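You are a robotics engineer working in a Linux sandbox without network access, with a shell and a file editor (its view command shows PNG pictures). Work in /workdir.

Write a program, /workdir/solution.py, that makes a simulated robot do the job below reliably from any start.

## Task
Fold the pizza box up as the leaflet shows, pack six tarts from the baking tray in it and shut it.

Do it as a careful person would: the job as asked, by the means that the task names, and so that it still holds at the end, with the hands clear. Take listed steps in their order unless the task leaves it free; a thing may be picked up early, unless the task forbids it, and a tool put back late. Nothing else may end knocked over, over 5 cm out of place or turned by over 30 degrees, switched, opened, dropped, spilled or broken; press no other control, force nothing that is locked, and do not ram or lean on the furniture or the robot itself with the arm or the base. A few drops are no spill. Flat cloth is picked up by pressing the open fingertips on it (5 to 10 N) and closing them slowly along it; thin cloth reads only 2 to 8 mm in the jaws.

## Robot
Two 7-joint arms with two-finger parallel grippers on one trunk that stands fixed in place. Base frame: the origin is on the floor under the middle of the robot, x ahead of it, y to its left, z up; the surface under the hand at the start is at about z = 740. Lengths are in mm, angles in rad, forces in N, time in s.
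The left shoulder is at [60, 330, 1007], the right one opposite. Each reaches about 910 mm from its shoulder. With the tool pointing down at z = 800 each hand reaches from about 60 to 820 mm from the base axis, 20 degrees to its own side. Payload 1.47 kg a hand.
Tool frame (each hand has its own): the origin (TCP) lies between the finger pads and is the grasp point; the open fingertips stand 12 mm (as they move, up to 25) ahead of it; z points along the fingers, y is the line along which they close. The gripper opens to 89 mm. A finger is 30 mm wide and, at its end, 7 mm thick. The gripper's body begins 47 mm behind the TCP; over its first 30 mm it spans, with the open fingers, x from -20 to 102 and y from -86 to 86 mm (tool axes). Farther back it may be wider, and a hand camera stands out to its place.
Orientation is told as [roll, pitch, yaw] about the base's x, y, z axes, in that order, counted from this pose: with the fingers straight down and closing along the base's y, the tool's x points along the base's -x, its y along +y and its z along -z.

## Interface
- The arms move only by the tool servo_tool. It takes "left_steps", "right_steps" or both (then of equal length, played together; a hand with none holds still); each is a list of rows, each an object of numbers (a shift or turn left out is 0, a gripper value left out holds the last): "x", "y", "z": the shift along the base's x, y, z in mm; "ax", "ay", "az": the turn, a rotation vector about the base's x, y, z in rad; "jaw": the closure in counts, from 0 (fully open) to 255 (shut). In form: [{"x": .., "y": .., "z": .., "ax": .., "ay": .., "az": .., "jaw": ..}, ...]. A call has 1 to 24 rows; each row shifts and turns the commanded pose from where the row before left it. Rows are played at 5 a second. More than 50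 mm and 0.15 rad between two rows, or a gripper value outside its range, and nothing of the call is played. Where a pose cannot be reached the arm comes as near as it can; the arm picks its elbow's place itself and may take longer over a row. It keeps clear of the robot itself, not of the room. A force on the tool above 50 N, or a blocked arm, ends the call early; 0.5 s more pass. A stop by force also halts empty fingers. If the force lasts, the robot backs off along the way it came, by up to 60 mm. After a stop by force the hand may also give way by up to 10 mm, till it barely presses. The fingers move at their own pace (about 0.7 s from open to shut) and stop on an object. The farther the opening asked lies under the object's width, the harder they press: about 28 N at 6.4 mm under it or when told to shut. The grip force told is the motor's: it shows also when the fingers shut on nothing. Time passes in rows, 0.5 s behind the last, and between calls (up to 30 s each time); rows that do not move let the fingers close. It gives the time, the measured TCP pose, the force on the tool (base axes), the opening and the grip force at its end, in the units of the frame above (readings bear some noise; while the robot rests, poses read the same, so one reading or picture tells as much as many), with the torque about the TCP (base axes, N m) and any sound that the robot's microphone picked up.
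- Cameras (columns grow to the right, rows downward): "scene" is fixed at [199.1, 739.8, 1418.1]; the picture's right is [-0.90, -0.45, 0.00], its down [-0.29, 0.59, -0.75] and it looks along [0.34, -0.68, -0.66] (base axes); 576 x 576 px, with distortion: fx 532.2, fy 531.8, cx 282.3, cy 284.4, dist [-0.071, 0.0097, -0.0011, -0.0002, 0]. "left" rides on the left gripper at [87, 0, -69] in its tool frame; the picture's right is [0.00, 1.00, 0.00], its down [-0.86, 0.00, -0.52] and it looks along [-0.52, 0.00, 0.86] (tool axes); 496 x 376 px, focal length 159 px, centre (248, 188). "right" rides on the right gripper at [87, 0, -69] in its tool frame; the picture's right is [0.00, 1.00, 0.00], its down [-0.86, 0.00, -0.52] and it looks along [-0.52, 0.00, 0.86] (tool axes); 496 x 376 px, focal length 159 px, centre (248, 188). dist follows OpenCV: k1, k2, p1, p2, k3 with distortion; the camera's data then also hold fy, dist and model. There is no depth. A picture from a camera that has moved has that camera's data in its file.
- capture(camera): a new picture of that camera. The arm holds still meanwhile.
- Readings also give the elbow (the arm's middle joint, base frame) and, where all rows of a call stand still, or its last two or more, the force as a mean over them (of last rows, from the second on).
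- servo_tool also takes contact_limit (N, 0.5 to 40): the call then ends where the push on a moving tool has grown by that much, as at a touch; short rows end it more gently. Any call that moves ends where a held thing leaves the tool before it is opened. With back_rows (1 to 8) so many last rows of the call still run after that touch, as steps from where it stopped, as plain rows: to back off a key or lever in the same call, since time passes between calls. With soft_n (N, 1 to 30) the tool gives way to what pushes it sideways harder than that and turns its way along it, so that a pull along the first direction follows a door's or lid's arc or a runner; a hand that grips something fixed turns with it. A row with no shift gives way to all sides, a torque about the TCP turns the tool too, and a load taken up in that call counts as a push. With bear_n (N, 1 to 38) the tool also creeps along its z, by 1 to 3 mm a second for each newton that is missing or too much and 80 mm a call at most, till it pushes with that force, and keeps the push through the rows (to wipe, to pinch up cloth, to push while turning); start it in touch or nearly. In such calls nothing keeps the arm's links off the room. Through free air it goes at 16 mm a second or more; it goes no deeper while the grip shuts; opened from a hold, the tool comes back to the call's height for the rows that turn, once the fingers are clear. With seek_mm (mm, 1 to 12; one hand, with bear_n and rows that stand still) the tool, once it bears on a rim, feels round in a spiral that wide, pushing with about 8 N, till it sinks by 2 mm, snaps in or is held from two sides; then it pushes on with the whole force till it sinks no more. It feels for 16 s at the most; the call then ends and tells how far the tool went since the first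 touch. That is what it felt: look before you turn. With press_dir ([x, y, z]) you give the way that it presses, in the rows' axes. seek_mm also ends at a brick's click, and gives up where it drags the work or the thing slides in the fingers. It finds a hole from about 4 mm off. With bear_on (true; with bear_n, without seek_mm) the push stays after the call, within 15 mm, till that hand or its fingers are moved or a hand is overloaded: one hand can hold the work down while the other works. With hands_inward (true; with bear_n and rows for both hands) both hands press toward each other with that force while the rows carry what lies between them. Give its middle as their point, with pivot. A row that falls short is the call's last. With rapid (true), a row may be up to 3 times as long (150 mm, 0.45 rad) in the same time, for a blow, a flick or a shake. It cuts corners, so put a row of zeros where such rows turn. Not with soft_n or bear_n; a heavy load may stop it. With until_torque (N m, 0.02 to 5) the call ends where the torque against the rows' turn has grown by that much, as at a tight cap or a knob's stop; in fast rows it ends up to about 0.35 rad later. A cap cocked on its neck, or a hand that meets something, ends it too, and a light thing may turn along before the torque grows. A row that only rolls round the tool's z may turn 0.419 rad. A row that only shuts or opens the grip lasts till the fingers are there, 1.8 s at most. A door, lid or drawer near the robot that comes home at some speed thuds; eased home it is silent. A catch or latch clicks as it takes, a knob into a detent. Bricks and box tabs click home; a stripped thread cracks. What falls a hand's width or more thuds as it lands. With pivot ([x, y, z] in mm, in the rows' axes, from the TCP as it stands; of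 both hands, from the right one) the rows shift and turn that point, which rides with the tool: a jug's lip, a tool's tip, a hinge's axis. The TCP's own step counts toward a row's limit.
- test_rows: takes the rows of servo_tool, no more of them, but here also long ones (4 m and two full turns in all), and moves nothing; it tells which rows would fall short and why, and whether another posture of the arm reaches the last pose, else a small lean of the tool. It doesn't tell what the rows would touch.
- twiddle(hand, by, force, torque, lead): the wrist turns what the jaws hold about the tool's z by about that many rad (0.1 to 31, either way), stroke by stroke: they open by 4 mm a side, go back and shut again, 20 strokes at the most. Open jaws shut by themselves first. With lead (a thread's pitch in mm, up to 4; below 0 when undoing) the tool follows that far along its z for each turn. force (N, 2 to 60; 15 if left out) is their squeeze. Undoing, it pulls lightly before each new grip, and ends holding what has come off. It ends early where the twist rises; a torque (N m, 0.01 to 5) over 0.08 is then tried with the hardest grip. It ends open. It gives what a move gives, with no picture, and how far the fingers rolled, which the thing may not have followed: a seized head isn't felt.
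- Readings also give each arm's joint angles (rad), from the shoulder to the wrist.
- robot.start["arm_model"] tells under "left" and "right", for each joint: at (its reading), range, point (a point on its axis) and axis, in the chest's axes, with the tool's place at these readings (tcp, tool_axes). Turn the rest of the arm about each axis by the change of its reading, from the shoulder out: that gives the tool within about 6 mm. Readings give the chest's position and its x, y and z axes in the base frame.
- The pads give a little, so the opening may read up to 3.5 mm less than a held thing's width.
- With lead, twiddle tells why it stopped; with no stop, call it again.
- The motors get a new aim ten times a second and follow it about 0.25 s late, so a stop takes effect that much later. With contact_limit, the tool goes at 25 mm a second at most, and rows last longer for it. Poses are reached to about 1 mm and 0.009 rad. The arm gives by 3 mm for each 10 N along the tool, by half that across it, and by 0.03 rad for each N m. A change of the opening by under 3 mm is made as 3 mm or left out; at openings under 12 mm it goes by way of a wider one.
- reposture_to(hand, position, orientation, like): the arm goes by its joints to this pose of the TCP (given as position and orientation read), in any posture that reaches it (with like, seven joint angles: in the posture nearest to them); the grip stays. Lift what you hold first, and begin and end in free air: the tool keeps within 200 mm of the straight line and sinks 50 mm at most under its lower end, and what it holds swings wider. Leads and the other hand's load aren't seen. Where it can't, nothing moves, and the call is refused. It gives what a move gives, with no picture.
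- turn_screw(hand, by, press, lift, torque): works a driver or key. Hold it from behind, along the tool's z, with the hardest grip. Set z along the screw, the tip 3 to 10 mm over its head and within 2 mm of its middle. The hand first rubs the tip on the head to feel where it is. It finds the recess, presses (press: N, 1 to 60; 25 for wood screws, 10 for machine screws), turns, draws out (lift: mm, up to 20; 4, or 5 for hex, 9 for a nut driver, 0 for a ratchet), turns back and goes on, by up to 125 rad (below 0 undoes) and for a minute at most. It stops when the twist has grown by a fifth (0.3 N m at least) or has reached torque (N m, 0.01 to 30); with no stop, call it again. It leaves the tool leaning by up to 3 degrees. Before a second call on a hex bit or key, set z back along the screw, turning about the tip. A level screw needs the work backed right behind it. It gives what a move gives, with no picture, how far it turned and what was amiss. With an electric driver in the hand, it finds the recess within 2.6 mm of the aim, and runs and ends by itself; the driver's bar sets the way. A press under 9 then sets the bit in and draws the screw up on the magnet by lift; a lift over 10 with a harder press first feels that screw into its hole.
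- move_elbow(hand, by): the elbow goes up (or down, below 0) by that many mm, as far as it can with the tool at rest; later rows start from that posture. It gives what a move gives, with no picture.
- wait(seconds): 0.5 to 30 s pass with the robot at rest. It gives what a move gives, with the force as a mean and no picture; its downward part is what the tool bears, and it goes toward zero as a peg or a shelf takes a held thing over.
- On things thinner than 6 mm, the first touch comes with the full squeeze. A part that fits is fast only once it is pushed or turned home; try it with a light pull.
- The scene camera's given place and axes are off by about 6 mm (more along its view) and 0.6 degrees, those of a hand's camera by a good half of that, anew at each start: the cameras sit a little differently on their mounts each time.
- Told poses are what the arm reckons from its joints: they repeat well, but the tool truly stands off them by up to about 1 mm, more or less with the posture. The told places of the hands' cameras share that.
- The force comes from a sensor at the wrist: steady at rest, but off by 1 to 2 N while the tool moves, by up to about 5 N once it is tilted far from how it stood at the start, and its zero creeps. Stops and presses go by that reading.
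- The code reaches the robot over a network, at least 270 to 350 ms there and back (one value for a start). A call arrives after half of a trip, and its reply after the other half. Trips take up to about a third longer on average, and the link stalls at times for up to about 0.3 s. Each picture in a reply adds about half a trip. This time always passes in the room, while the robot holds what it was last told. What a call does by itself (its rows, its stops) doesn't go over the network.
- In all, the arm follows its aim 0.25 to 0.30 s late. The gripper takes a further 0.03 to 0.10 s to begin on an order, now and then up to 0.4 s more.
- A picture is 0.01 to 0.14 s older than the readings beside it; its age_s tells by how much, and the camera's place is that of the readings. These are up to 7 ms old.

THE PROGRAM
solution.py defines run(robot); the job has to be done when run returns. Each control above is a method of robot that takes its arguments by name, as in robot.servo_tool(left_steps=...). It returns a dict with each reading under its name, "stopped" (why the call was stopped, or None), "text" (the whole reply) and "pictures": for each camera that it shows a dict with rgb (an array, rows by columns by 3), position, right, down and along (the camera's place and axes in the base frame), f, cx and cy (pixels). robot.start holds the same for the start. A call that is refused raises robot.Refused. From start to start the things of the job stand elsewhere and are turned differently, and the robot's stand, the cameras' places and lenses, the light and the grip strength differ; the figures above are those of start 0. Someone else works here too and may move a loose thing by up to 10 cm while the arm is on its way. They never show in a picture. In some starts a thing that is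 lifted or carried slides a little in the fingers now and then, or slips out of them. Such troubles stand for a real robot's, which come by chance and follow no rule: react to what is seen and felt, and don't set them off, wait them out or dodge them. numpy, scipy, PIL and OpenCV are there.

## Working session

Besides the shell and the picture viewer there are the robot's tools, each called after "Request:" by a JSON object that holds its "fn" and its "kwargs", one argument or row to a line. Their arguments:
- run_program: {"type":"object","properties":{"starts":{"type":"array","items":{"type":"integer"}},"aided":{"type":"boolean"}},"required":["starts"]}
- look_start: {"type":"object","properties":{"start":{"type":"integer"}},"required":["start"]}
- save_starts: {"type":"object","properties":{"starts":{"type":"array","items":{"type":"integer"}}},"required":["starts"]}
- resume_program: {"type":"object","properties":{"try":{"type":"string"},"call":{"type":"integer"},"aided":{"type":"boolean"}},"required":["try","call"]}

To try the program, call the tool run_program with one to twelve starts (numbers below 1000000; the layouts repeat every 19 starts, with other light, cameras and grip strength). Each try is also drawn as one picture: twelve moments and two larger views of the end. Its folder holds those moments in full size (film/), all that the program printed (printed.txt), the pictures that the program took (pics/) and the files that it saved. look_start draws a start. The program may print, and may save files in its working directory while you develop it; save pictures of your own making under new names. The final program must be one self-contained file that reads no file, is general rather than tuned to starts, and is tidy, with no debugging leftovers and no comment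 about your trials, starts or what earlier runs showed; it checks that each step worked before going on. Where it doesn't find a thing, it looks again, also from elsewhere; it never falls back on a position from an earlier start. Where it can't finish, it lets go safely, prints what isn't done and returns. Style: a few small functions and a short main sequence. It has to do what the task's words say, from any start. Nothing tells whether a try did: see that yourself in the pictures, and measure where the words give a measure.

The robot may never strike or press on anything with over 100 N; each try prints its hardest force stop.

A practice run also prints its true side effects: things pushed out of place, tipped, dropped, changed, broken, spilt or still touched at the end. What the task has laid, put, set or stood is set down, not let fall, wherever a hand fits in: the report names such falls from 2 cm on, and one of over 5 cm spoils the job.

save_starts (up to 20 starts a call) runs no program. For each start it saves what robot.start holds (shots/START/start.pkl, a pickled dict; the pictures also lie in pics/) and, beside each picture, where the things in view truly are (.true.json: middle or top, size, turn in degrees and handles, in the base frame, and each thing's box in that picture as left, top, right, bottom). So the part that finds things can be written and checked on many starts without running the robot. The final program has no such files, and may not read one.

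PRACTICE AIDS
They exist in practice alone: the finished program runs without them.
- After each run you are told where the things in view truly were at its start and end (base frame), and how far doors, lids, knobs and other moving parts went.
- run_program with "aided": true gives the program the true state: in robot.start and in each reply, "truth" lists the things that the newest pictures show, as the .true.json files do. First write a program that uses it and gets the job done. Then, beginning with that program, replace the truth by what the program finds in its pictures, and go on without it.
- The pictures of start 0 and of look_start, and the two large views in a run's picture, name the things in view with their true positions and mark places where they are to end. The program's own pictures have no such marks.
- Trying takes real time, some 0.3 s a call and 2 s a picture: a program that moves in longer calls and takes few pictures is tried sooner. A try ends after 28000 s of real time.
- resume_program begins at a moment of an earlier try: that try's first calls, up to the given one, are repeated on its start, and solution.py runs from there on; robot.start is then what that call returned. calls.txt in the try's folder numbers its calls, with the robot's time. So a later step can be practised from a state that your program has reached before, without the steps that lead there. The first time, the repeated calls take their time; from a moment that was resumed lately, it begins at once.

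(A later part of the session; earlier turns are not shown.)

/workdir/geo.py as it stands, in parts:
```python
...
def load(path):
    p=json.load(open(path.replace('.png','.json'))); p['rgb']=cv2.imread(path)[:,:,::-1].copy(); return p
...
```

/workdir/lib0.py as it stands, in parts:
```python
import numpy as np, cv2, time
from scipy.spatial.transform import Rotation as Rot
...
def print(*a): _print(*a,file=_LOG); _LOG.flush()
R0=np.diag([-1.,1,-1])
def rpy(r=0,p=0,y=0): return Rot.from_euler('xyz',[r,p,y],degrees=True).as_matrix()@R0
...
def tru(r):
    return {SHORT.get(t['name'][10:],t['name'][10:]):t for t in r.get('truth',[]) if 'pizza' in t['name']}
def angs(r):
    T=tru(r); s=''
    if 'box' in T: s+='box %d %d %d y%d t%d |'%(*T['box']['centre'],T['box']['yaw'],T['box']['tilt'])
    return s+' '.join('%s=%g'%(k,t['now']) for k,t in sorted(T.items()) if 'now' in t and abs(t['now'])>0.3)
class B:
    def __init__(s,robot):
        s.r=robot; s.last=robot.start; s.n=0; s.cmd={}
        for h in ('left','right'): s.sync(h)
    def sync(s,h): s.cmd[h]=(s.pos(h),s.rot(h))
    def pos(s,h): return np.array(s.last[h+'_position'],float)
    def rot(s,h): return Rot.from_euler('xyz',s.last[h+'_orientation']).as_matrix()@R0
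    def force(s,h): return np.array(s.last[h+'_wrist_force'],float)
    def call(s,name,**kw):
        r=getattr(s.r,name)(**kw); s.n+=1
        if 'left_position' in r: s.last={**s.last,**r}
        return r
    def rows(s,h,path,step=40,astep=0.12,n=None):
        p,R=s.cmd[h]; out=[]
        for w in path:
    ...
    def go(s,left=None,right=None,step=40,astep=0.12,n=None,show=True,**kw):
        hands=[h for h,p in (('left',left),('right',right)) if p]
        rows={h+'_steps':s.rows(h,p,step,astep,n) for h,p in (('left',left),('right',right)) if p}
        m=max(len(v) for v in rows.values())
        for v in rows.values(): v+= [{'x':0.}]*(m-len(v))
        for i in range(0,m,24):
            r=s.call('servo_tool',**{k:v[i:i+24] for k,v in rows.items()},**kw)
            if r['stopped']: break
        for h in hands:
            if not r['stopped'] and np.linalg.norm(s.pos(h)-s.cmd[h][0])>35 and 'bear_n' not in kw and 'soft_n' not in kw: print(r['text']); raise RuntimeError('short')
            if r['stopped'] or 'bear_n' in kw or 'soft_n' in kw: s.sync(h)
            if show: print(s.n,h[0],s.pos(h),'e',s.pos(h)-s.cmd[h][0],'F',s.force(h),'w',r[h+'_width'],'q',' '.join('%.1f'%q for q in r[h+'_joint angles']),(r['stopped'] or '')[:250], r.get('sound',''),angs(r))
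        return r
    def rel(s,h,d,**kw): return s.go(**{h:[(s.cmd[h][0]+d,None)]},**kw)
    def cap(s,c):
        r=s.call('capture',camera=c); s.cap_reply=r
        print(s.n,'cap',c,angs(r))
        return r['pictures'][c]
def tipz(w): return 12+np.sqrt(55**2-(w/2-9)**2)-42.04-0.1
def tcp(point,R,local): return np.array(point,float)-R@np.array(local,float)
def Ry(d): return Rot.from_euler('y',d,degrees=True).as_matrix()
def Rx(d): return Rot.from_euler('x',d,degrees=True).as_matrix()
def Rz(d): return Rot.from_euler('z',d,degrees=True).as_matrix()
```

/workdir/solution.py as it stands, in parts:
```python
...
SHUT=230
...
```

```bash
cd /workdir; ./lg | cut -c1-130
```

```text
/workdir/runs/024_start0
1 l [ 445.7  125.3 1049.4] e [ 0.2 -0.4  0.2] F [ 0.4  0.2 -0.1] w 8.8 q 0.6 -0.1 -0.1 2.0 -0.0 1.3 -0.6   
1 r [ 427.9 -294.7 1000. ] e [0.1 0.3 0.1] F [ 0.2  0.  -0.1] w 9.2 q 0.9 -0.5 -0.7 2.3 -0.3 1.2 -1.2   
3 l [330.4 200.4 764.8] e [0.4 0.4 6.1] F [-5.8  2.7 17.5] w 8.8 q 0.4 -0.1 0.0 2.9 0.0 0.4 0.4   
4 l [330.3 200.2 764.8] e [ 4.3  0.2 10.1] F [-2.7  5.  25.3] w 9.2 q 0.4 -0.1 0.0 2.9 0.0 0.4 0.4   
5 l [330.2 200.2 764.8] e [ 8.2  0.2 10.1] F [ 4.   5.9 22.1] w 9.2 q 0.4 -0.1 0.0 2.9 -0.0 0.4 0.5   
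6 l [330.3 200.6 764.8] e [ 4.3 -2.4 10.1] F [-3.2  0.1 24.1] w 9.2 q 0.4 -0.1 0.0 2.9 0.0 0.4 0.4   
7 l [330.3 195.9 764.5] e [ 4.3 -1.1  9.8] F [-1.9  3.3 24.4] w 7.9 q 0.4 -0.1 0.0 2.9 0.0 0.4 0.5   
8 l [330.5 197.2 764.4] e [ 0.5 -2.8  7.7] F [-9.3 -4.8 21.3] w 8.5 q 0.4 -0.1 0.0 2.9 0.0 0.4 0.4   
9 l [330.4 198.6 764.8] e [ 2.4 -1.4  3.1] F [-0.1 -3.6  5.8] w 7.9 q 0.4 -0.1 0.0 2.9 0.0 0.4 0.4   
12 l [381.2 400.6 764.8] e [1.2 0.6 6.1] F [-4.4 -0.1 16.4] w 8.5 q -0.1 0.0 -0.1 2.8 0.0 0.4 1.4   
13 l [380.9 400.6 764.8] e [ 4.9  0.6 10.1] F [-2.7 -2.6 23.2] w 7.9 q -0.1 0.0 -0.1 2.8 0.0 0.4 1.3   
14 l [380.2 400.8 764.7] e [ 8.2  0.8 10. ] F [ 1.8 -1.8 19.9] w 8.5 q -0.1 -0.0 -0.1 2.8 0.0 0.4 1.3   
15 l [380.7 400.7 764.7] e [ 4.7 -2.3 10. ] F [-3.  -9.1 24. ] w 7.9 q -0.1 0.0 -0.1 2.8 0.0 0.4 1.3   
16 l [381.  400.6 764.7] e [ 5.   3.6 10. ] F [-3.3  5.7 22.8] w 7.9 q -0.1 0.0 -0.1 2.8 0.0 0.4 1.4   
17 l [381.3 400.8 764.6] e [1.3 0.8 7.9] F [-6.  -0.3 20.9] w 8.5 q -0.1 0.0 -0.1 2.8 0.0 0.4 1.4   
18 l [380.9 400.8 764.7] e [2.9 0.8 3. ] F [ 0.2 -0.6  6.7] w 7.9 q -0.1 0.0 -0.1 2.8 0.0 0.4 1.3   
21 l [561.6 560.7 764.4] e [1.6 0.7 5.7] F [-4.5 -1.5 10. ] w 7.9 q -0.2 0.6 -0.2 1.9 0.2 0.7 -0.6   
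22 l [561.4 560.6 764.5] e [5.4 0.6 9.8] F [ 0.1 -0.3 13.5] w 7.9 q -0.2 0.6 -0.2 1.9 0.2 0.7 -0.6   
23 l [561.2 560.5 764.6] e [9.2 0.5 9.9] F [ 5.3 -0.2 12.1] w 7.9 q -0.2 0.6 -0.2 1.9 0.2 0.7 -0.6   
24 l [561.4 560.8 764.4] e [ 5.4 -2.2  9.7] F [-0.5 -4.2 15.6] w 8.5 q -0.2 0.6 -0.2 1.9 0.2 0.7 -0.6   
25 l [561.4 560.4 764.5] e [5.4 3.4 9.8] F [ 0.4  1.7 14.5] w 8.5 q -0.2 0.6 -0.2 1.9 0.2 0.7 -0.5   
26 l [561.6 560.7 764.4] e [1.6 0.7 7.7] F [-6.4 -2.6 13.8] w 7.9 q -0.2 0.6 -0.2 1.9 0.2 0.7 -0.6   
27 l [561.2 560.6 764.5] e [3.2 0.6 2.8] F [1.8 0.3 3.1] w 7.9 q -0.2 0.6 -0.2 1.9 0.2 0.7 -0.6   
30 l [391.4 268.1 768. ] e [1.4 0.7 6. ] F [-3.9  0.  15.8] w 7.9 q -0.1 0.2 -0.1 2.6 1.1 0.9 -2.7   
31 l [391.2 268.2 768. ] e [ 5.2  0.8 10. ] F [-2.  -0.7 25.4] w 7.9 q -0.1 0.2 -0.1 2.6 1.1 0.9 -2.7   
32 l [390.3 267.9 767.8] e [8.3 0.5 9.8] F [ 4.1 -3.2 22.4] w 8.5 q -0.1 0.2 -0.1 2.6 1.1 0.9 -2.7   
33 l [390.5 268.1 767.8] e [ 4.5 -2.3  9.8] F [-0.6 -6.4 24.9] w 7.9 q -0.1 0.2 -0.1 2.6 1.1 1.0 -2.7   
34 l [390.7 267.8 767.9] e [4.7 3.4 9.9] F [-4.2  4.2 26.2] w 7.9 q -0.1 0.2 -0.1 2.6 1.1 0.9 -2.7   
35 l [391.7 268.1 767.9] e [1.7 0.7 7.9] F [-5.  -0.2 22. ] w 8.5 q -0.1 0.2 -0.1 2.6 1.1 0.9 -2.7   
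36 l [390.5 268.  767.9] e [2.5 0.6 2.9] F [ 1.6 -1.   5.4] w 7.6 q -0.1 0.2 -0.1 2.6 1.1 0.9 -2.7   
38 l [ 402.5  450.6 1001.8] e [2.5 0.6 1.8] F [0.3 0.1 0.4] w 7.9 q -0.6 -0.4 0.2 2.3 0.1 1.2 -0.4   
40 r [399.5 -49.9 764.9] e [-0.5  0.1  6.2] F [-5.6 -5.1 17.5] w 10.1 q 1.0 0.3 -0.3 2.4 0.1 0.5 0.6   
41 r [399.8 -48.  764.7] e [ 3.8  2.  10. ] F [ 0.9 -2.6 19. ] w 8.5 q 1.0 0.3 -0.3 2.4 0.1 0.5 0.6   
42 r [399.7 -48.3 764.8] e [ 7.7  1.7 10.1] F [ 6.  -2.  16.1] w 8.5 q 1.0 0.3 -0.3 2.4 0.1 0.5 0.6   
43 r [399.9 -46.2 764.9] e [ 3.9  0.8 10.2] F [-0.7 -5.  22.2] w 8.5 q 1.0 0.3 -0.3 2.3 0.1 0.5 0.6   
44 r [399.7 -47.4 765.1] e [ 3.7  5.6 10.4] F [-1.2  2.3 19. ] w 8.8 q 1.0 0.3 -0.2 2.4 0.2 0.5 0.6   
45 r [399.8 -47.  765.1] e [-0.2  3.   8.4] F [-4.7  0.4 16.2] w 8.5 q 1.0 0.3 -0.2 2.4 0.2 0.5 0.6   
46 r [399.2 -48.3 765. ] e [1.2 1.7 3.3] F [1.6 1.5 4.1] w 8.5 q 1.0 0.3 -0.3 2.4 0.1 0.5 0.6   
49 r [ 380.5 -251.1  765. ] e [ 0.5 -1.1  6.3] F [-9.1 -3.1 24.9] w 9.5 q 1.1 0.0 -0.8 2.7 0.0 0.4 -1.3   
50 r [ 382.3 -251.1  765.1] e [0. 0. 0.] F [-0.4  0.1  1.4] w 8.8 q 1.1 0.0 -0.8 2.7 0.0 0.4 -1.3 stopped in row 3 (right hand): t
51 r [ 381.6 -251.   764.9] e [ 9.6 -1.  10.2] F [-1.9 -8.7 37.6] w 9.5 q 1.1 0.0 -0.9 2.8 0.0 0.4 -1.3   
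52 r [ 382.4 -250.9  764.9] e [ 6.4 -3.9 10.2] F [ -5.6 -14.4  41.5] w 9.2 q 1.1 0.0 -0.9 2.7 0.0 0.4 -1.3   
53 r [ 382.6 -251.   764.9] e [ 6.6  2.  10.2] F [-7.5 -1.1 39.1] w 9.5 q 1.1 0.0 -0.8 2.7 0.0 0.4 -1.4   
54 r [ 384.7 -250.6  765.3] e [0. 0. 0.] F [-0.1  0.   0. ] w 7.9 q 1.1 0.0 -0.8 2.7 0.0 0.4 -1.4 stopped in row 3 (right hand): t
55 r [ 382.2 -250.1  765. ] e [ 4.2 -0.1  3.3] F [ 4.  -4.  10.4] w 8.5 q 1.1 0.0 -0.8 2.8 0.0 0.4 -1.3   
58 r [399.9  82.8 767.9] e [-0.1  0.2  5.9] F [-5.  -4.1 14.3] w 8.5 q 1.6 0.7 -0.9 2.2 1.9 1.0 -2.3   
59 r [399.7  82.6 767.9] e [3.7 0.  9.9] F [-1.1 -4.1 20. ] w 7.9 q 1.6 0.7 -0.9 2.2 2.0 1.0 -2.3   
60 r [398.9  82.5 767.8] e [ 6.9 -0.1  9.8] F [ 3.7 -1.9 17.2] w 8.5 q 1.6 0.7 -0.9 2.3 2.0 1.0 -2.3   
61 r [399.4  82.7 767.9] e [ 3.4 -2.9  9.9] F [-3.8 -8.4 22.2] w 7.6 q 1.6 0.7 -0.9 2.2 2.0 1.0 -2.3   
62 r [399.3  82.5 767.8] e [3.3 2.9 9.8] F [ 0.1  0.3 17.9] w 7.6 q 1.6 0.7 -0.9 2.3 2.0 1.0 -2.3   
63 r [400.1  82.7 768. ] e [0.1 0.1 8. ] F [-5.8 -5.1 18.5] w 7.9 q 1.6 0.7 -0.9 2.2 1.9 1.0 -2.3   
64 r [399.6  82.9 768.1] e [1.6 0.3 3.1] F [ 0.6 -0.9  6.2] w 7.6 q 1.6 0.6 -0.9 2.2 1.9 1.0 -2.3   
67 r [729.8 -80.2 766.1] e [ 0.2 -0.2  5.3] F [-4.1 -1.1  8.3] w 7.6 q 1.1 1.2 -1.0 1.4 1.2 0.7 -1.7   
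68 r [725.6 -80.2 763. ] e [ 0.  -0.2  6.2] F [-4.9 -2.1  8.8] w 8.5 q 1.1 1.2 -1.0 1.5 1.2 0.6 -1.8   
69 r [723.7 -79.9 760.3] e [2.1 0.1 3.5] F [ 2.1 -0.6  4.6] w 8.8 q 1.1 1.2 -1.0 1.5 1.2 0.6 -1.8   
70 r [725.4 -77.7 760.2] e [-0.2 -0.7  3.4] F [-3.5 -2.4  7.1] w 8.8 q 1.1 1.2 -1.0 1.4 1.2 0.6 -1.7   
71 r [726.  -78.7 760.1] e [0.4 4.3 3.3] F [-1.3  1.9  5.6] w 8.8 q 1.1 1.2 -1.0 1.5 1.2 0.6 -1.8   
72 r [729.5 -79.7 762.2] e [-0.1  0.3  3.4] F [-2.9 -0.7  5.9] w 8.5 q 1.1 1.2 -1.0 1.4 1.2 0.7 -1.7   
73 r [727.4 -80.  764.9] e [-0.2  0.   1.1] F [ 0.7 -1.   1.9] w 7.9 q 1.1 1.2 -1.0 1.4 1.2 0.7 -1.7   
```

```bash
cd /workdir; cat > tmp/fitc.py <<'EOF'
import pickle,numpy as np
from scipy.spatial.transform import Rotation as Rot
from scipy.optimize import nnls
np.set_printoptions(precision=2,suppress=True,linewidth=200)
D,M=pickle.load(open('runs/024_start0/comp.pkl','rb'))
def fk(m,q):
    R=np.eye(3); t=np.zeros(3); ax=[];pt=[]
    for a,p,q0,qq in zip(np.array(m['axis']),np.array(m['point']),m['at'],q):
        ax.append(R@a); pt.append(R@p+t)
        Q=Rot.from_rotvec(a*(qq-q0)).as_matrix(); t=t+R@(p-Q@p); R=R@Q
    return np.array(ax),np.array(pt),R@np.array(m['tcp'])+t
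A=[];y=[];grp=[]
for i,d in enumerate(D[:49]):
    if d['stop']: continue
    ax,pt,p=fk(M[d['h']],d['q']); J=np.r_[np.cross(ax,p-pt).T,ax.T*100]  # mm ; rot scaled by 100mm
    w=np.r_[d['F'],d['T']*10]
    e=np.r_[d['pos']-d['cmd'][0],100*Rot.from_matrix(d['rot']@d['cmd'][1].T).as_rotvec()]
    tau=J.T@w
    z=d['rot'][:,2]
    cols=[J[:,k]*tau[k]*1e-6 for k in range(7)]+[np.r_[z*(z@d['F']),0,0,0],np.r_[d['F']-z*(z@d['F']),0,0,0],np.r_[0,0,0,w[3:]]]
    A.append(np.array(cols).T); y.append(e)
A=np.array(A);y=np.array(y)
for sel in (list(range(7)),list(range(10))):
    c,_=nnls(A[:,:,sel].reshape(-1,len(sel)),y.reshape(-1)); r=y-A[:,:,sel]@c
    print(c,r.std(0),y.std(0))
print(np.c_[y,r][::2])
EOF
python3 tmp/fitc.py
```

```text
[ 2.18  2.49  1.83  0.84  0.    1.16 59.9 ] [1.26 1.74 2.05 0.65 0.61 0.26] [2.62 1.83 2.55 0.73 0.47 0.23]
[1.68 1.15 1.23 1.45 0.93 0.4  4.7  0.22 0.15 0.33] [0.79 0.79 1.   0.25 0.22 0.19] [2.62 1.83 2.55 0.73 0.47 0.23]
[[ 0.4   0.4   6.14  0.    0.    0.16 -0.14  0.75  0.81 -0.25  0.1   0.18]
 [ 8.2   0.2  10.14  0.   -0.7   0.16  0.91  0.79  0.62 -0.12  0.28  0.05]
 [ 4.3  -1.1   9.84  0.2  -0.2  -0.16 -0.23  0.27  0.66 -0.06  0.21 -0.19]
 [ 2.4  -1.4   3.14 -0.7  -0.2  -0.16  0.76  0.85  0.35 -0.1   0.12 -0.08]
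 [ 4.9   0.6  10.14 -0.   -0.5  -0.22  0.    0.7   0.84 -0.24  0.27 -0.25]
 [ 4.7  -2.3  10.04 -0.2  -0.5  -0.12 -0.02  0.71  0.85 -0.28  0.3   0.07]
 [ 1.3   0.8   7.94  0.    0.2  -0.22 -0.83  0.16  0.57 -0.31  0.34 -0.2 ]
 [ 1.6   0.7   5.74  0.2  -0.   -0.16  1.   -0.02  0.7   0.48  0.06 -0.24]
 [ 9.2   0.5   9.94  0.5  -1.6  -0.36  1.55  0.29 -0.54  0.35  0.05 -0.17]
 [ 5.4   3.4   9.84  0.7  -0.7  -0.16  0.67 -0.05 -0.77  0.23  0.14 -0.18]
 [ 3.2   0.6   2.84  0.2  -0.3  -0.36  1.19  0.51  0.18  0.26  0.12 -0.3 ]
 [ 5.2   0.76  9.95 -1.06 -0.63 -0.04  1.02  0.4   1.47 -0.32 -0.    0.27]
 [ 4.5  -2.34  9.75 -1.77 -0.83 -0.42  0.4   0.37  1.45 -0.39  0.18  0.28]
 [ 1.7   0.66  7.85 -0.86  0.14 -0.12  0.17  0.67  1.35 -0.22 -0.11  0.28]
 [-0.5   0.1   6.24 -0.5  -0.    0.06 -1.26 -0.83 -0.75 -0.41  0.35  0.01]
 [ 7.7   1.7  10.14  0.7  -1.   -0.04  0.04 -0.48  0.14 -0.22  0.19  0.11]
 [ 3.7   5.6  10.44  1.2  -0.5   0.16  0.21 -0.8  -0.42 -0.16  0.06  0.04]
 [ 1.2   1.7   3.34  0.5  -0.3   0.16 -0.54 -0.45  0.27 -0.09  0.33  0.21]
 [ 9.6  -1.   10.24 -0.   -1.4  -0.52  2.15 -0.33 -2.83 -0.04 -0.51 -0.21]
 [ 6.6   2.   10.24  0.1  -0.2  -0.52  1.8  -0.96 -2.77 -0.45 -0.38 -0.25]
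 [-0.1   0.24  5.85  0.86 -0.   -0.02 -0.18 -0.94 -0.27  0.11 -0.31 -0.25]
 [ 6.9  -0.06  9.75  1.76 -1.19 -0.73 -0.03 -1.25 -0.43  0.19 -0.13 -0.12]
 [ 3.3   2.94  9.75  1.96 -0.7  -0.23 -0.4  -1.19 -0.62  0.02 -0.14  0.01]
 [ 1.6   0.34  3.05  0.66 -0.35 -0.18 -0.36 -0.09 -0.26  0.33 -0.08 -0.06]]
```

```bash
cd /workdir; python3 - <<'EOF'
s=open('lib0.py').read()
s=s.replace("    def force(s,h)","""    def flex(s,h):
        m=s.model[h]; R=np.eye(3); t=np.zeros(3); ax=[];pt=[]
        for a,p,q0,q in zip(np.array(m['axis']),np.array(m['point']),m['at'],s.last[h+'_joint angles']):
            ax.append(R@a); pt.append(R@p+t)
            Q=Rot.from_rotvec(a*(q-q0)).as_matrix(); t=t+R@(p-Q@p); R=R@Q
        J=np.cross(ax,R@np.array(m['tcp'])+t-np.array(pt))
        return 1e-6*J.T@(np.array([1.7,1.15,1.2,1.45,0.9,0.4,0])[:,None]*J)+0.18*np.eye(3)
    def force(s,h)""")
s=s.replace("s.n=0; s.cmd={}","s.n=0; s.cmd={}; s.model=robot.start.get('arm_model')")
open('lib0.py','w').write(s)
EOF
cat > lib1.py <<'EOF'
TZ=tipz(8.7); TIP=np.array([0,0,TZ]); SHUT=230; UP=np.array([0,0,1.])
def O(yaw,rx=0,ry=0): return Ry(ry)@Rx(rx)@Rz(yaw)@R0
class Fr:
    def __init__(s,x,y,yaw): s.o=np.array([x,y,740.]); s.yaw=yaw; s.R=Rz(yaw)
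    def __call__(s,u,v,h): return s.o+s.R@np.array([u,v,h],float)
    def dir(s,u,v,h=0): return s.R@np.array([u,v,h],float)
    def ori(s,yaw,rx=0,ry=0): return s.R@O(yaw,rx,ry)
def frame(b):
    t=tru(b.last)['box']; return Fr(t['centre'][0],t['centre'][1],t['yaw'])
def W(point,R,jaw=SHUT,local=TIP): return (tcp(point,R,local),R,jaw)
def low(R): return 15*abs(R[2,0])+10.5*abs(R[2,1])
LEAN={'right':(270,45),'left':(90,-45)}
def unwind(b): b.go(left=[(None,O(120),SHUT)],right=[(None,O(-90),SHUT)],astep=0.14)
def drag(b,F,G,depth=8,gain=1.3):
    pts={'right':(0,-70),'left':(0,170)}; Rs={h:O(*LEAN[h]) for h in pts}
    def at(F,h): return {k:[W(F(*pts[k],h+low(Rs[k])),Rs[k])] for k in pts}
    b.go(**at(F,40)); b.go(**at(F,2.7-depth),n=5)
    n=max(4,int(np.linalg.norm(G.o-F.o)/10),int(abs(G.yaw-F.yaw)/2))
    path={k:[] for k in pts}
    for t in np.arange(1,n+1)/n*gain:
        o=F.o+(G.o-F.o)*t; H=Fr(o[0],o[1],F.yaw+(G.yaw-F.yaw)*t); a=at(H,2.7-depth)
        for k in pts: path[k]+=a[k]
    b.go(**path,n=1)
    b.go(**at(H,100),step=15)
def hold(b,h,F,u,v,n=32,R=None,z=2.7):
    R=F.ori(*LEAN[h]) if R is None else R
    p=F(u,v,low(R)+z)
    b.go(**{h:[W(F(u,v,90),R),W(p+[0,0,4],R)]},step=25,show=False); f0=b.force(h); C=b.flex(h)
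    b.go(**{h:[W(p-C@UP*n*0.8,R)]},n=5)
    b.rel(h,C@(b.force(h)-f0-UP*n),n=2)
def unhold(b,h,up=110):
    p=b.pos(h); b.go(**{h:[(p+[0,0,3],None),(p+[0,0,up],None)]},n=3)
def crack(b,h,g,c,n,L,R,M=290,top=50,k=2.6,half=15):
    "c: point on the crease at table level, n: unit direction from the free edge to the crease"
    T=M/L; N=k*T; g0=b.cmd[g][0]
    def Q(d,z,f=np.zeros(3)): return W(c-n*(d+half)+UP*z+C@f,R)
    C=np.eye(3)
    b.go(**{h:[Q(L+6,90),Q(L+6,15),Q(L+6,4)]},show=False); C=b.flex(h); f0=b.force(h)
    b.go(**{h:[Q(L+5,0,-UP*3)]},n=2)
    b.go(**{h:[Q(L,0,n*N*0.7-UP*6)],g:[(g0-b.flex(g)@n*N*0.4,None)]},n=4)
    tip=b.pos(h)+R@TIP; c=tip+n*(L+half); print('edge',c)
    path=[Q(L,0,n*N-UP*3)]
    for th in np.r_[0:20:3,22:top+1:4]:
        t=np.radians(th); Tt=T*min(1,th/15)
        path.append(Q(L*np.cos(t),L*np.sin(t),N*(n*np.cos(t)-UP*np.sin(t))+Tt*(n*np.sin(t)+UP*np.cos(t))))
    b.go(**{h:path},n=1)
    b.go(**{h:[Q(L+8,L*np.sin(t)-8),Q(L+8,3)],g:[(g0,None),(g0,None)]},n=3)
    return c
def side(b,h,g,F,s,v=0,dwell=8,fin=(27,22)):
    R=F.ori(180); L=45.5; n=F.dir(-s,0)
    c=crack(b,h,g,F(s*96.5,v,0),n,L,R); C=b.flex(h)
    def Q(d,z,dv=0,f=6): return W(c-n*(d+15)+UP*z+F.dir(0,dv)+C@n*f,R)
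    b.go(**{h:[Q(43,3,0,1),Q(37,12,0,3),Q(30,20,0,5),Q(20,28,5),Q(10,30,15),Q(0,30,30),Q(-10,28,45),Q(-17,25,55),Q(-22,23,55)]},n=1)
    r=b.call('wait',seconds=dwell); print('dwell',angs(r),b.force(h))
    b.go(**{h:[Q(-10,30,55),Q(20,40,55),Q(25,90,55)]},step=15)
def ear(b,h,F,su,sv,end=170,r=30,z=6,dwell=0):
    R=F.ori(180)
    def Q(phi,z):
        c,s=np.cos(np.radians(phi)),np.sin(np.radians(phi)); k=11*abs(s)+15*abs(c)+1.35
        a,bb=r*c+k*s, r*s-k*c
        return W(F(su*(96.5-bb),sv*(98.5+a),z),R)
    st=lambda z: W(F(su*(96.5+40),sv*(98.5+r),z),R)
    b.go(**{h:[st(80),st(z)]},show=False)
    b.go(**{h:[Q(p,z) for p in np.linspace(0,end,13)]},step=15)
    if dwell: b.call('wait',seconds=dwell)
    b.go(**{h:[Q(p,z) for p in (140,110,80,65)]+[Q(65,80)]},step=20)
EOF
cat > exp/e7.py <<'EOF'
def run(robot):
    b=B(robot); unwind(b)
    F=frame(b); drag(b,F,Fr(450,175,0)); b.cap('left'); b.go(left=[([450,330,900],O(180))]); F=frame(b)
    hold(b,'right',F,15,-35)
    side(b,'left','right',F,-1); F=frame(b); side(b,'left','right',F,1); F=frame(b)
    b.cap('scene'); b.cap('right')
    ear(b,'left',F,1,1); ear(b,'left',F,-1,1)
    b.cap('scene'); b.cap('right')
EOF
cat lib0.py lib1.py exp/e7.py > solution.py
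```

```text
(no output)
```

Request:
{"fn": "run_program", "kwargs": {
  "starts": [0],
  "aided": true
}}

```text
start 0: the program ran to its end; ended at 95 s after 36 calls; force stops 0; side effects: pizza box is still touched; picture: runs/025_start0/film.png
truly, at the start (base frame, mm): pizza box middle [590.0, 131.0, 741.0], turned 0.0 degrees; tart middle [659.0, -205.0, 754.0], turned 14.0 degrees; pizza box inside top [590.0, 132.0, 743.0], turned 0.0 degrees; tart middle [661.0, -122.0, 754.0], turned -43.0 degrees; tart middle [493.0, -118.0, 754.0], turned 89.0 degrees; tart middle [577.0, -120.0, 754.0], turned -157.0 degrees; tart middle [491.0, -201.0, 754.0], turned 146.0 degrees; tart middle [575.0, -203.0, 754.0], turned -100.0 degrees; pizza box left side middle [471.0, 130.0, 741.0], turned to 0.0 degrees (shut 90.0, open 0.0); baking tray middle [576.0, -162.0, 744.0], turned 89.0 degrees; pizza box left front ear middle [472.0, 3.0, 741.0], turned to -0.0 degrees (shut 90.0, open 0.0); pizza box left back ear middle [471.0, 254.0, 741.0], turned to 0.0 degrees (shut 90.0, open 0.0); rinse arm middle [655.0, -360.0, 762.0], turned 0.0 degrees; wash nozzle middle [545.0, -515.0, 764.0], turned -90.0 degrees; wash arm middle [655.0, -435.0, 764.0], turned 0.0 degrees; pizza box front wall middle [591.0, 6.0, 741.0], turned to -0.0 degrees (shut 90.0, open 0.0)
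truly, at the end (base frame, mm): pizza box middle [483.0, 184.0, 741.0], turned 5.0 degrees; pizza box inside top [482.0, 185.0, 743.0], turned 5.0 degrees; tart middle [661.0, -122.0, 754.0], turned -43.0 degrees; pizza box front wall middle [494.0, 60.0, 742.0], turned to 0.3 degrees (shut 90.0, open 0.0); pizza box left back ear middle [395.0, 276.0, 770.0], turned to 85.1 degrees (shut 90.0, open 0.0); pizza box wall top middle [497.0, 34.0, 742.0], turned to 0.0 degrees (shut 90.0, open 0.0); pizza box right side middle [587.0, 193.0, 762.0], turned to 67.8 degrees (shut 90.0, open 0.0); pizza box right front ear middle [599.0, 67.0, 762.0], turned to 0.0 degrees (shut 90.0, open 0.0); pizza box inner wall middle [499.0, 9.0, 742.0], turned to -0.0 degrees (shut 90.0, open 0.0); pizza box left side middle [380.0, 174.0, 763.0], turned to 73.4 degrees (shut 90.0, open 0.0); pizza box back wall middle [471.0, 307.0, 741.0], turned to 0.1 degrees (shut 90.0, open 0.0); pizza box left front ear middle [392.0, 48.0, 763.0], turned to 0.0 degrees (shut 90.0, open 0.0); pizza box left lid wing middle [350.0, 419.0, 742.0], turned to 1.2 degrees (shut 90.0, open 0.0); pizza box right back ear middle [554.0, 291.0, 772.0], turned to 85.2 degrees (shut 90.0, open 0.0); pizza box lid middle [460.0, 426.0, 742.0], turned to -0.1 degrees (shut 90.0, open 0.0); pizza box right lid wing middle [568.0, 439.0, 742.0], turned to 0.7 degrees (shut 90.0, open 0.0)
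truly, parts that move: pizza box left side turns from 90 (shut) to 0 (open) degrees: 0 at the start, 0 to 131.5 on the way, 73.4 at the end; pizza box left front ear turns from 90 (shut) to 0 (open) degrees: -0 at the start, -0 to -0 on the way, 0 at the end; pizza box left back ear turns from 90 (shut) to 0 (open) degrees: 0 at the start, 0 to 165.7 on the way, 85.1 at the end; pizza box front wall turns from 90 (shut) to 0 (open) degrees: -0 at the start, -0 to 0.3 on the way, 0.3 at the end; pizza box lid turns from 90 (shut) to 0 (open) degrees: 0 at the start, -0.1 to 0.1 on the way, -0.1 at the end; pizza box wall top turns from 90 (shut) to 0 (open) degrees: 0 at the start, 0 to 0 on the way, 0 at the end; pizza box back wall turns from 90 (shut) to 0 (open) degrees: -0 at the start, -0.1 to 0.1 on the way, 0.1 at the end; pizza box inner wall turns from 90 (shut) to 0 (open) degrees: 0 at the start, 0 to 0 on the way, -0 at the end
```

```bash
cd /workdir; ./lg | sed 's/ q [-0-9. ]*  / /'; ./mont - 3 1.2
```

```text
/workdir/runs/025_start0
1 l [ 445.7  125.5 1049.3] e [ 0.2 -0.2  0.1] F [0.4 0.4 0.1] w 8.8 box 590 131 741 y0 t0 |
1 r [ 427.7 -295.1 1000.1] e [-0.1 -0.1  0.2] F [-0.2  0.1  0. ] w 9.2 box 590 131 741 y0 t0 |
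2 l [590.5 318.9 808.1] e [0.5 0.5 0.1] F [-0.2 -0.1  0. ] w 8.8 box 590 131 741 y0 t0 |
2 r [589.8  42.8 809.2] e [-0.2 -0.8  1.2] F [-0.1 -0.6  0.4] w 9.2 box 590 131 741 y0 t0 |
3 l [591.2 318.  770.4] e [ 1.2 -0.4  7.7] F [-4.7 -0.5 15.6] w 9.2 box 591 131 741 y0 t0 |
3 r [590.7  44.5 770.4] e [0.7 0.9 7.7] F [-2.3 -1.3 11. ] w 0.7 box 591 131 741 y0 t0 |
4 l [414.8 377.  770.5] e [6.8 1.4 7.8] F [ 6.8 -0.9 16.7] w 9.5 box 487 181 742 y6 t0 |LW=1.3
4 r [414.3  99.4 770.6] e [ 6.3 -1.4  7.9] F [ 4.2 -4.  12.5] w 8.5 box 487 181 742 y6 t0 |LW=1.3
5 l [408.3 375.8 868.2] e [0.3 0.2 0.2] F [0.  0.  0.2] w 8.8 box 484 181 742 y6 t0 |LW=1.3
5 r [407.  100.6 868.3] e [-1.  -0.2  0.3] F [-0.2 -0.4  0.6] w 7.9 box 484 181 742 y6 t0 |LW=1.3
6 cap left box 484 181 742 y6 t0 |LW=1.3
7 l [451.1 330.9 899.7] e [ 1.1  0.9 -0.3] F [0.2 0.  0.3] w 8.8 box 484 181 742 y6 t0 |
9 r [502.  128.3 770. ] e [ 4.7  5.6 21.7] F [-3.  -1.  28.2] w 7.9 box 484 181 741 y6 t0 |
10 r [501.6 128.1 769.9] e [ 8.   5.9 26.3] F [ 0.2 -0.1 32.9] w 7.9 box 484 181 741 y6 t0 |
12 l [322.1 164.9 764.8] e [-0.   0.4  1.3] F [-1.3  1.2  5.8] w 8.8 box 484 181 741 y6 t0 |
13 l [328.5 164.6 764.9] e [-4.9 -0.4 -0.3] F [-10.5  -1.6   6.3] w 8.5 box 484 181 741 y6 t0 |
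13 r [500.9 128.5 770. ] e [13.2  4.1 28.5] F [ 4.7 -2.1 34.6] w 9.2 box 484 181 741 y6 t0 |
edge [388.7 170.9 740.2]
14 l [344.3 167.7 798.8] e [-7.6  0.8 -1.5] F [-15.8   0.    8.3] w 8.5 box 485 181 741 y5 t0 |LS=48.4
15 l [320.7 165.2 766.6] e [ 0.2  1.4 -1.3] F [0.1 0.1 0.4] w 8.8 box 485 181 741 y5 t0 |LS=20.3
15 r [501.6 128.9 770. ] e [ 8.   6.7 26.4] F [-1.2 -1.3 33.7] w 8.8 box 485 181 741 y5 t0 |LS=20.3
16 l [391.4 225.7 788.2] e [-2.2 -0.4 -1.2] F [-5.5 -3.9  2.6] w 9.2 box 488 184 741 y3 t0 |LS=130.8
dwell box 488 184 741 y3 t0 |LS=131.5 [-4.7 -2.8  2. ]
18 l [348.  222.8 855.2] e [ 1.2  1.6 -1.2] F [ 0.4  0.3 -0.2] w 8.8 box 488 184 741 y3 t0 |LS=77.5
20 l [650.1 194.1 764.7] e [1.5 1.4 2.4] F [0.8 0.1 3.7] w 8.5 box 488 183 741 y3 t0 |LS=77.5 RB=0.4
21 l [644.  192.8 764.9] e [8.4 3.  9.5] F [8.1 1.2 9.2] w 8.5 box 488 183 741 y3 t0 |LS=77.5 RB=0.4
21 r [503.3 130.3 770. ] e [ 3.6 10.7 24.4] F [-2.5  3.4 30.4] w 8.5 box 488 183 741 y3 t0 |LS=77.5 RB=0.4
edge [583.6 189.6 740.2]
22 l [627.6 193.3 796.8] e [12.4  4.6  9.9] F [15.8  1.6  7. ] w 8.8 box 485 183 741 y4 t0 |LS=77.4 RB=0.4 RS=44
23 l [652.4 194.9 766.5] e [ 0.4  1.7 -1.4] F [0.  0.3 0.2] w 8.8 box 485 183 741 y4 t0 |LS=77.4 RB=0.4 RS=18.4
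23 r [501.3 129.6 770.1] e [ 7.7  7.4 26.5] F [-0.4 -0.1 33.5] w 7.9 box 485 183 741 y4 t0 |LS=77.4 RB=0.4 RS=18.4
24 l [574.8 241.4 789.1] e [ 4.6 -1.3  3.5] F [ 6.2 -3.4  3.6] w 9.2 box 483 184 741 y5 t0 |LS=77.4 RB=0.4 RS=124.8
dwell box 482 184 741 y5 t0 |LS=77.4 RB=0.4 RS=126.1 [ 4.9 -2.9  3.7]
26 l [617.9 246.9 851.4] e [ 0.8  1.7 -1.2] F [ 0.   0.3 -0.1] w 8.8 box 482 184 741 y5 t0 |LS=77.4 RB=0.4 RS=74
27 cap scene box 482 184 741 y5 t0 |LS=77.4 RB=0.4 RS=74
28 cap right box 482 184 741 y5 t0 |LS=77.3 RB=0.4 RS=74
30 l [548.8 263.6 768.5] e [-0.2  1.4 -2.2] F [-0.7  0.6 -0.7] w 8.5 box 482 184 741 y5 t0 |LS=77.3 RB=166.6 RS=67.8 RW=0.7
31 l [547.3 319.4 843.6] e [-0.1  2.  -1.1] F [0.1 0.1 0.1] w 8.8 box 483 184 741 y5 t0 |LS=77.3 RB=85.2 RS=67.8 RW=0.7
33 l [403.1 251.4 769.5] e [ 0.6  2.  -1.2] F [ 0.7  0.9 -0.4] w 8.5 box 483 184 741 y5 t0 |LB=165.7 LS=73.6 RB=85.2 RS=67.8
34 l [395.  305.6 843.3] e [ 0.6  1.6 -1.4] F [ 0.3  0.  -0.1] w 8.8 box 483 184 741 y5 t0 |LB=85.1 LS=73.4 LW=1.2 RS=67.8
35 cap scene box 483 184 741 y5 t0 |LB=85.1 LS=73.4 LW=1.2 RB=85.2 RS=67.8 RW=0.7
36 cap right box 483 184 741 y5 t0 |LB=85.1 LS=73.4 LW=1.2 RB=85.2 RS=67.8 RW=0.7
```

View /workdir/tmp/a.png

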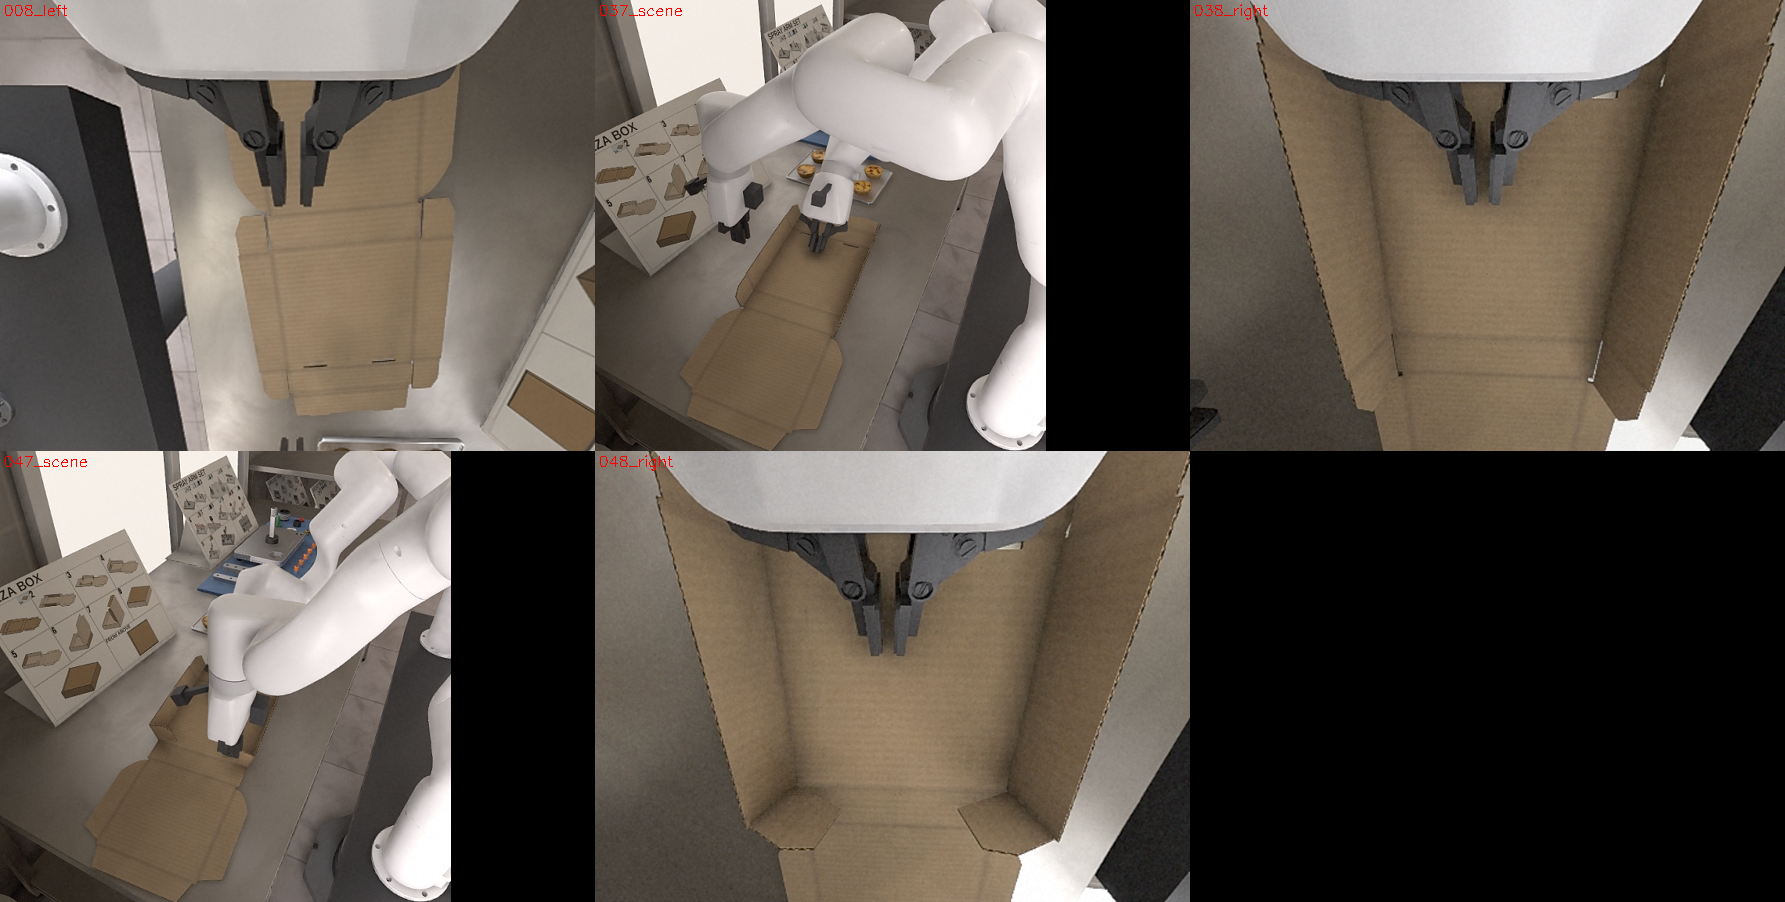

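```bash
cd /workdir; python3 - <<'EOF'
s=open('lib0.py').read()
s=s.replace("    def __init__(s,robot):","    def __init__(s,robot,res=None):")
s=s.replace("        for h in ('left','right'): s.sync(h)\n","""        s.hist={}
        if res:
            import glob
            s.hist=pickle.load(open(glob.glob('/workdir/runs/%03d*/hist.pkl'%res[0])[0],'rb')); s.n=res[1]
            s.cmd,s.last=s.hist[s.n]; s.cmd=dict(s.cmd); s.model=s.hist['model']; s.last={**s.last,**{k:v for k,v in robot.start.items() if k!='truth'}}
        else:
            for h in ('left','right'): s.sync(h)
        s.hist['model']=s.model
    def save(s):
        s.hist[s.n]=(dict(s.cmd),{k:v for k,v in s.last.items() if k not in('pictures','text')}); pickle.dump(s.hist,open('hist.pkl','wb'))
""")
s=s.replace("        if 'left_position' in r: s.last={**s.last,**r}\n","        if 'left_position' in r: s.last={**s.last,**r}\n        elif 'truth' in r: s.last={**s.last,'truth':r['truth']}\n        s.save()\n")
s=s.replace("r.get('sound',''),angs(r))\n","r.get('sound',''),angs(r))\n        s.save()\n")
s=s.replace("import numpy as np, cv2, time","import numpy as np, cv2, time, pickle")
s=s.replace("'q',' '.join('%.1f'%q for q in r[h+'_joint angles']),","*(['q',' '.join('%.1f'%q for q in r[h+'_joint angles'])] if SHOWQ else []),")
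s=s.replace("R0=np.diag","SHOWQ=False\nR0=np.diag")
open('lib0.py','w').write(s)
s=open('lib1.py').read()
s=s.replace("def ear(b,h,F,su,sv,end=170,r=30,z=6,dwell=0):\n    R=F.ori(180)","def ear(b,h,F,su,sv,end=170,r=30,z=6,dwell=0):\n    R=F.ori(180)")
open('lib1.py','w').write(s)
EOF
cat > exp/e7.py <<'EOF'
def run(robot):
    b=B(robot); unwind(b)
    F=frame(b); drag(b,F,Fr(450,185,0),gain=1.5); b.cap('left'); b.go(left=[([450,330,900],O(180))]); F=frame(b)
    hold(b,'right',F,15,-35)
    side(b,'left','right',F,-1); F=frame(b); side(b,'left','right',F,1); F=frame(b)
    ear(b,'left',F,1,1); ear(b,'left',F,-1,1)
    unhold(b,'right'); b.go(right=[W(F(0,-200,130),F.ori(225))]); b.go(left=[W(F(0,60,110),F.ori(90,-45))]); b.cap('left')
    F=frame(b); hold(b,'left',F,0,10)
    ear(b,'right',F,1,-1); ear(b,'right',F,-1,-1)
    b.cap('scene'); b.cap('left')
EOF
cat lib0.py lib1.py exp/e7.py > solution.py
```

```text
(no output)
```

Request:
{"fn": "run_program", "kwargs": {
  "starts": [0],
  "aided": true
}}

```text
start 0: the program ran to its end; ended at 131 s after 47 calls; force stops 3, the hardest at 50 N; side effects: pizza box is still touched; picture: runs/026_start0/film.png
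truly, at the start (base frame, mm): pizza box middle [590.0, 131.0, 741.0], turned 0.0 degrees; tart middle [659.0, -205.0, 754.0], turned 14.0 degrees; pizza box inside top [590.0, 132.0, 743.0], turned 0.0 degrees; tart middle [661.0, -122.0, 754.0], turned -43.0 degrees; tart middle [493.0, -118.0, 754.0], turned 89.0 degrees; tart middle [577.0, -120.0, 754.0], turned -157.0 degrees; tart middle [491.0, -201.0, 754.0], turned 146.0 degrees; tart middle [575.0, -203.0, 754.0], turned -100.0 degrees; pizza box left side middle [471.0, 130.0, 741.0], turned to 0.0 degrees (shut 90.0, open 0.0); baking tray middle [576.0, -162.0, 744.0], turned 89.0 degrees; pizza box left front ear middle [472.0, 3.0, 741.0], turned to -0.0 degrees (shut 90.0, open 0.0); pizza box left back ear middle [471.0, 254.0, 741.0], turned to 0.0 degrees (shut 90.0, open 0.0); rinse arm middle [655.0, -360.0, 762.0], turned 0.0 degrees; wash nozzle middle [545.0, -515.0, 764.0], turned -90.0 degrees; wash arm middle [655.0, -435.0, 764.0], turned 0.0 degrees; pizza box front wall middle [591.0, 6.0, 741.0], turned to -0.0 degrees (shut 90.0, open 0.0)
truly, at the end (base frame, mm): pizza box middle [545.0, 205.0, 741.0], turned 8.0 degrees; pizza box inside top [545.0, 207.0, 743.0], turned 8.0 degrees; tart middle [493.0, -118.0, 754.0], turned 89.0 degrees; pizza box left side middle [444.0, 191.0, 764.0], turned to 76.4 degrees (shut 90.0, open 0.0); pizza box left front ear middle [463.0, 65.0, 764.0], turned to 3.1 degrees (shut 90.0, open 0.0); pizza box back wall middle [528.0, 328.0, 741.0], turned to 0.0 degrees (shut 90.0, open 0.0); pizza box right side middle [650.0, 220.0, 762.0], turned to 65.0 degrees (shut 90.0, open 0.0); pizza box left back ear middle [427.0, 313.0, 763.0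], turned to -1.2 degrees (shut 90.0, open 0.0); pizza box right back ear middle [613.0, 314.0, 773.0], turned to 88.3 degrees (shut 90.0, open 0.0); pizza box front wall middle [562.0, 82.0, 742.0], turned to 0.0 degrees (shut 90.0, open 0.0); pizza box right front ear middle [638.0, 118.0, 774.0], turned to 87.5 degrees (shut 90.0, open 0.0); pizza box wall top middle [566.0, 56.0, 742.0], turned to 0.4 degrees (shut 90.0, open 0.0); pizza box inner wall middle [570.0, 31.0, 742.0], turned to 0.3 degrees (shut 90.0, open 0.0); pizza box lid middle [511.0, 446.0, 741.0], turned to -0.0 degrees (shut 90.0, open 0.0); pizza box left lid wing middle [402.0, 433.0, 742.0], turned to 1.2 degrees (shut 90.0, open 0.0); pizza box right lid wing middle [619.0, 464.0, 742.0], turned to 0.6 degrees (shut 90.0, open 0.0)
truly, parts that move: pizza box left side turns from 90 (shut) to 0 (open) degrees: 0 at the start, 0 to 129.7 on the way, 76.4 at the end; pizza box left front ear turns from 90 (shut) to 0 (open) degrees: -0 at the start, -0 to 3.1 on the way, 3.1 at the end; pizza box left back ear turns from 90 (shut) to 0 (open) degrees: 0 at the start, -1.2 to 1.3 on the way, -1.2 at the end; pizza box front wall turns from 90 (shut) to 0 (open) degrees: -0 at the start, -0 to 0.9 on the way, 0 at the end; pizza box lid turns from 90 (shut) to 0 (open) degrees: 0 at the start, 0 to 0.1 on the way, -0 at the end; pizza box back wall turns from 90 (shut) to 0 (open) degrees: -0 at the start, -0 to 0.3 on the way, 0 at the end; pizza box wall top turns from 90 (shut) to 0 (open) degrees: 0 at the start, 0 to 0.4 on the way, 0.4 at the end; pizza box inner wall turns from 90 (shut) to 0 (open) degrees: 0 at the start, 0 to 0.3 on the way, 0.3 at the end
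```

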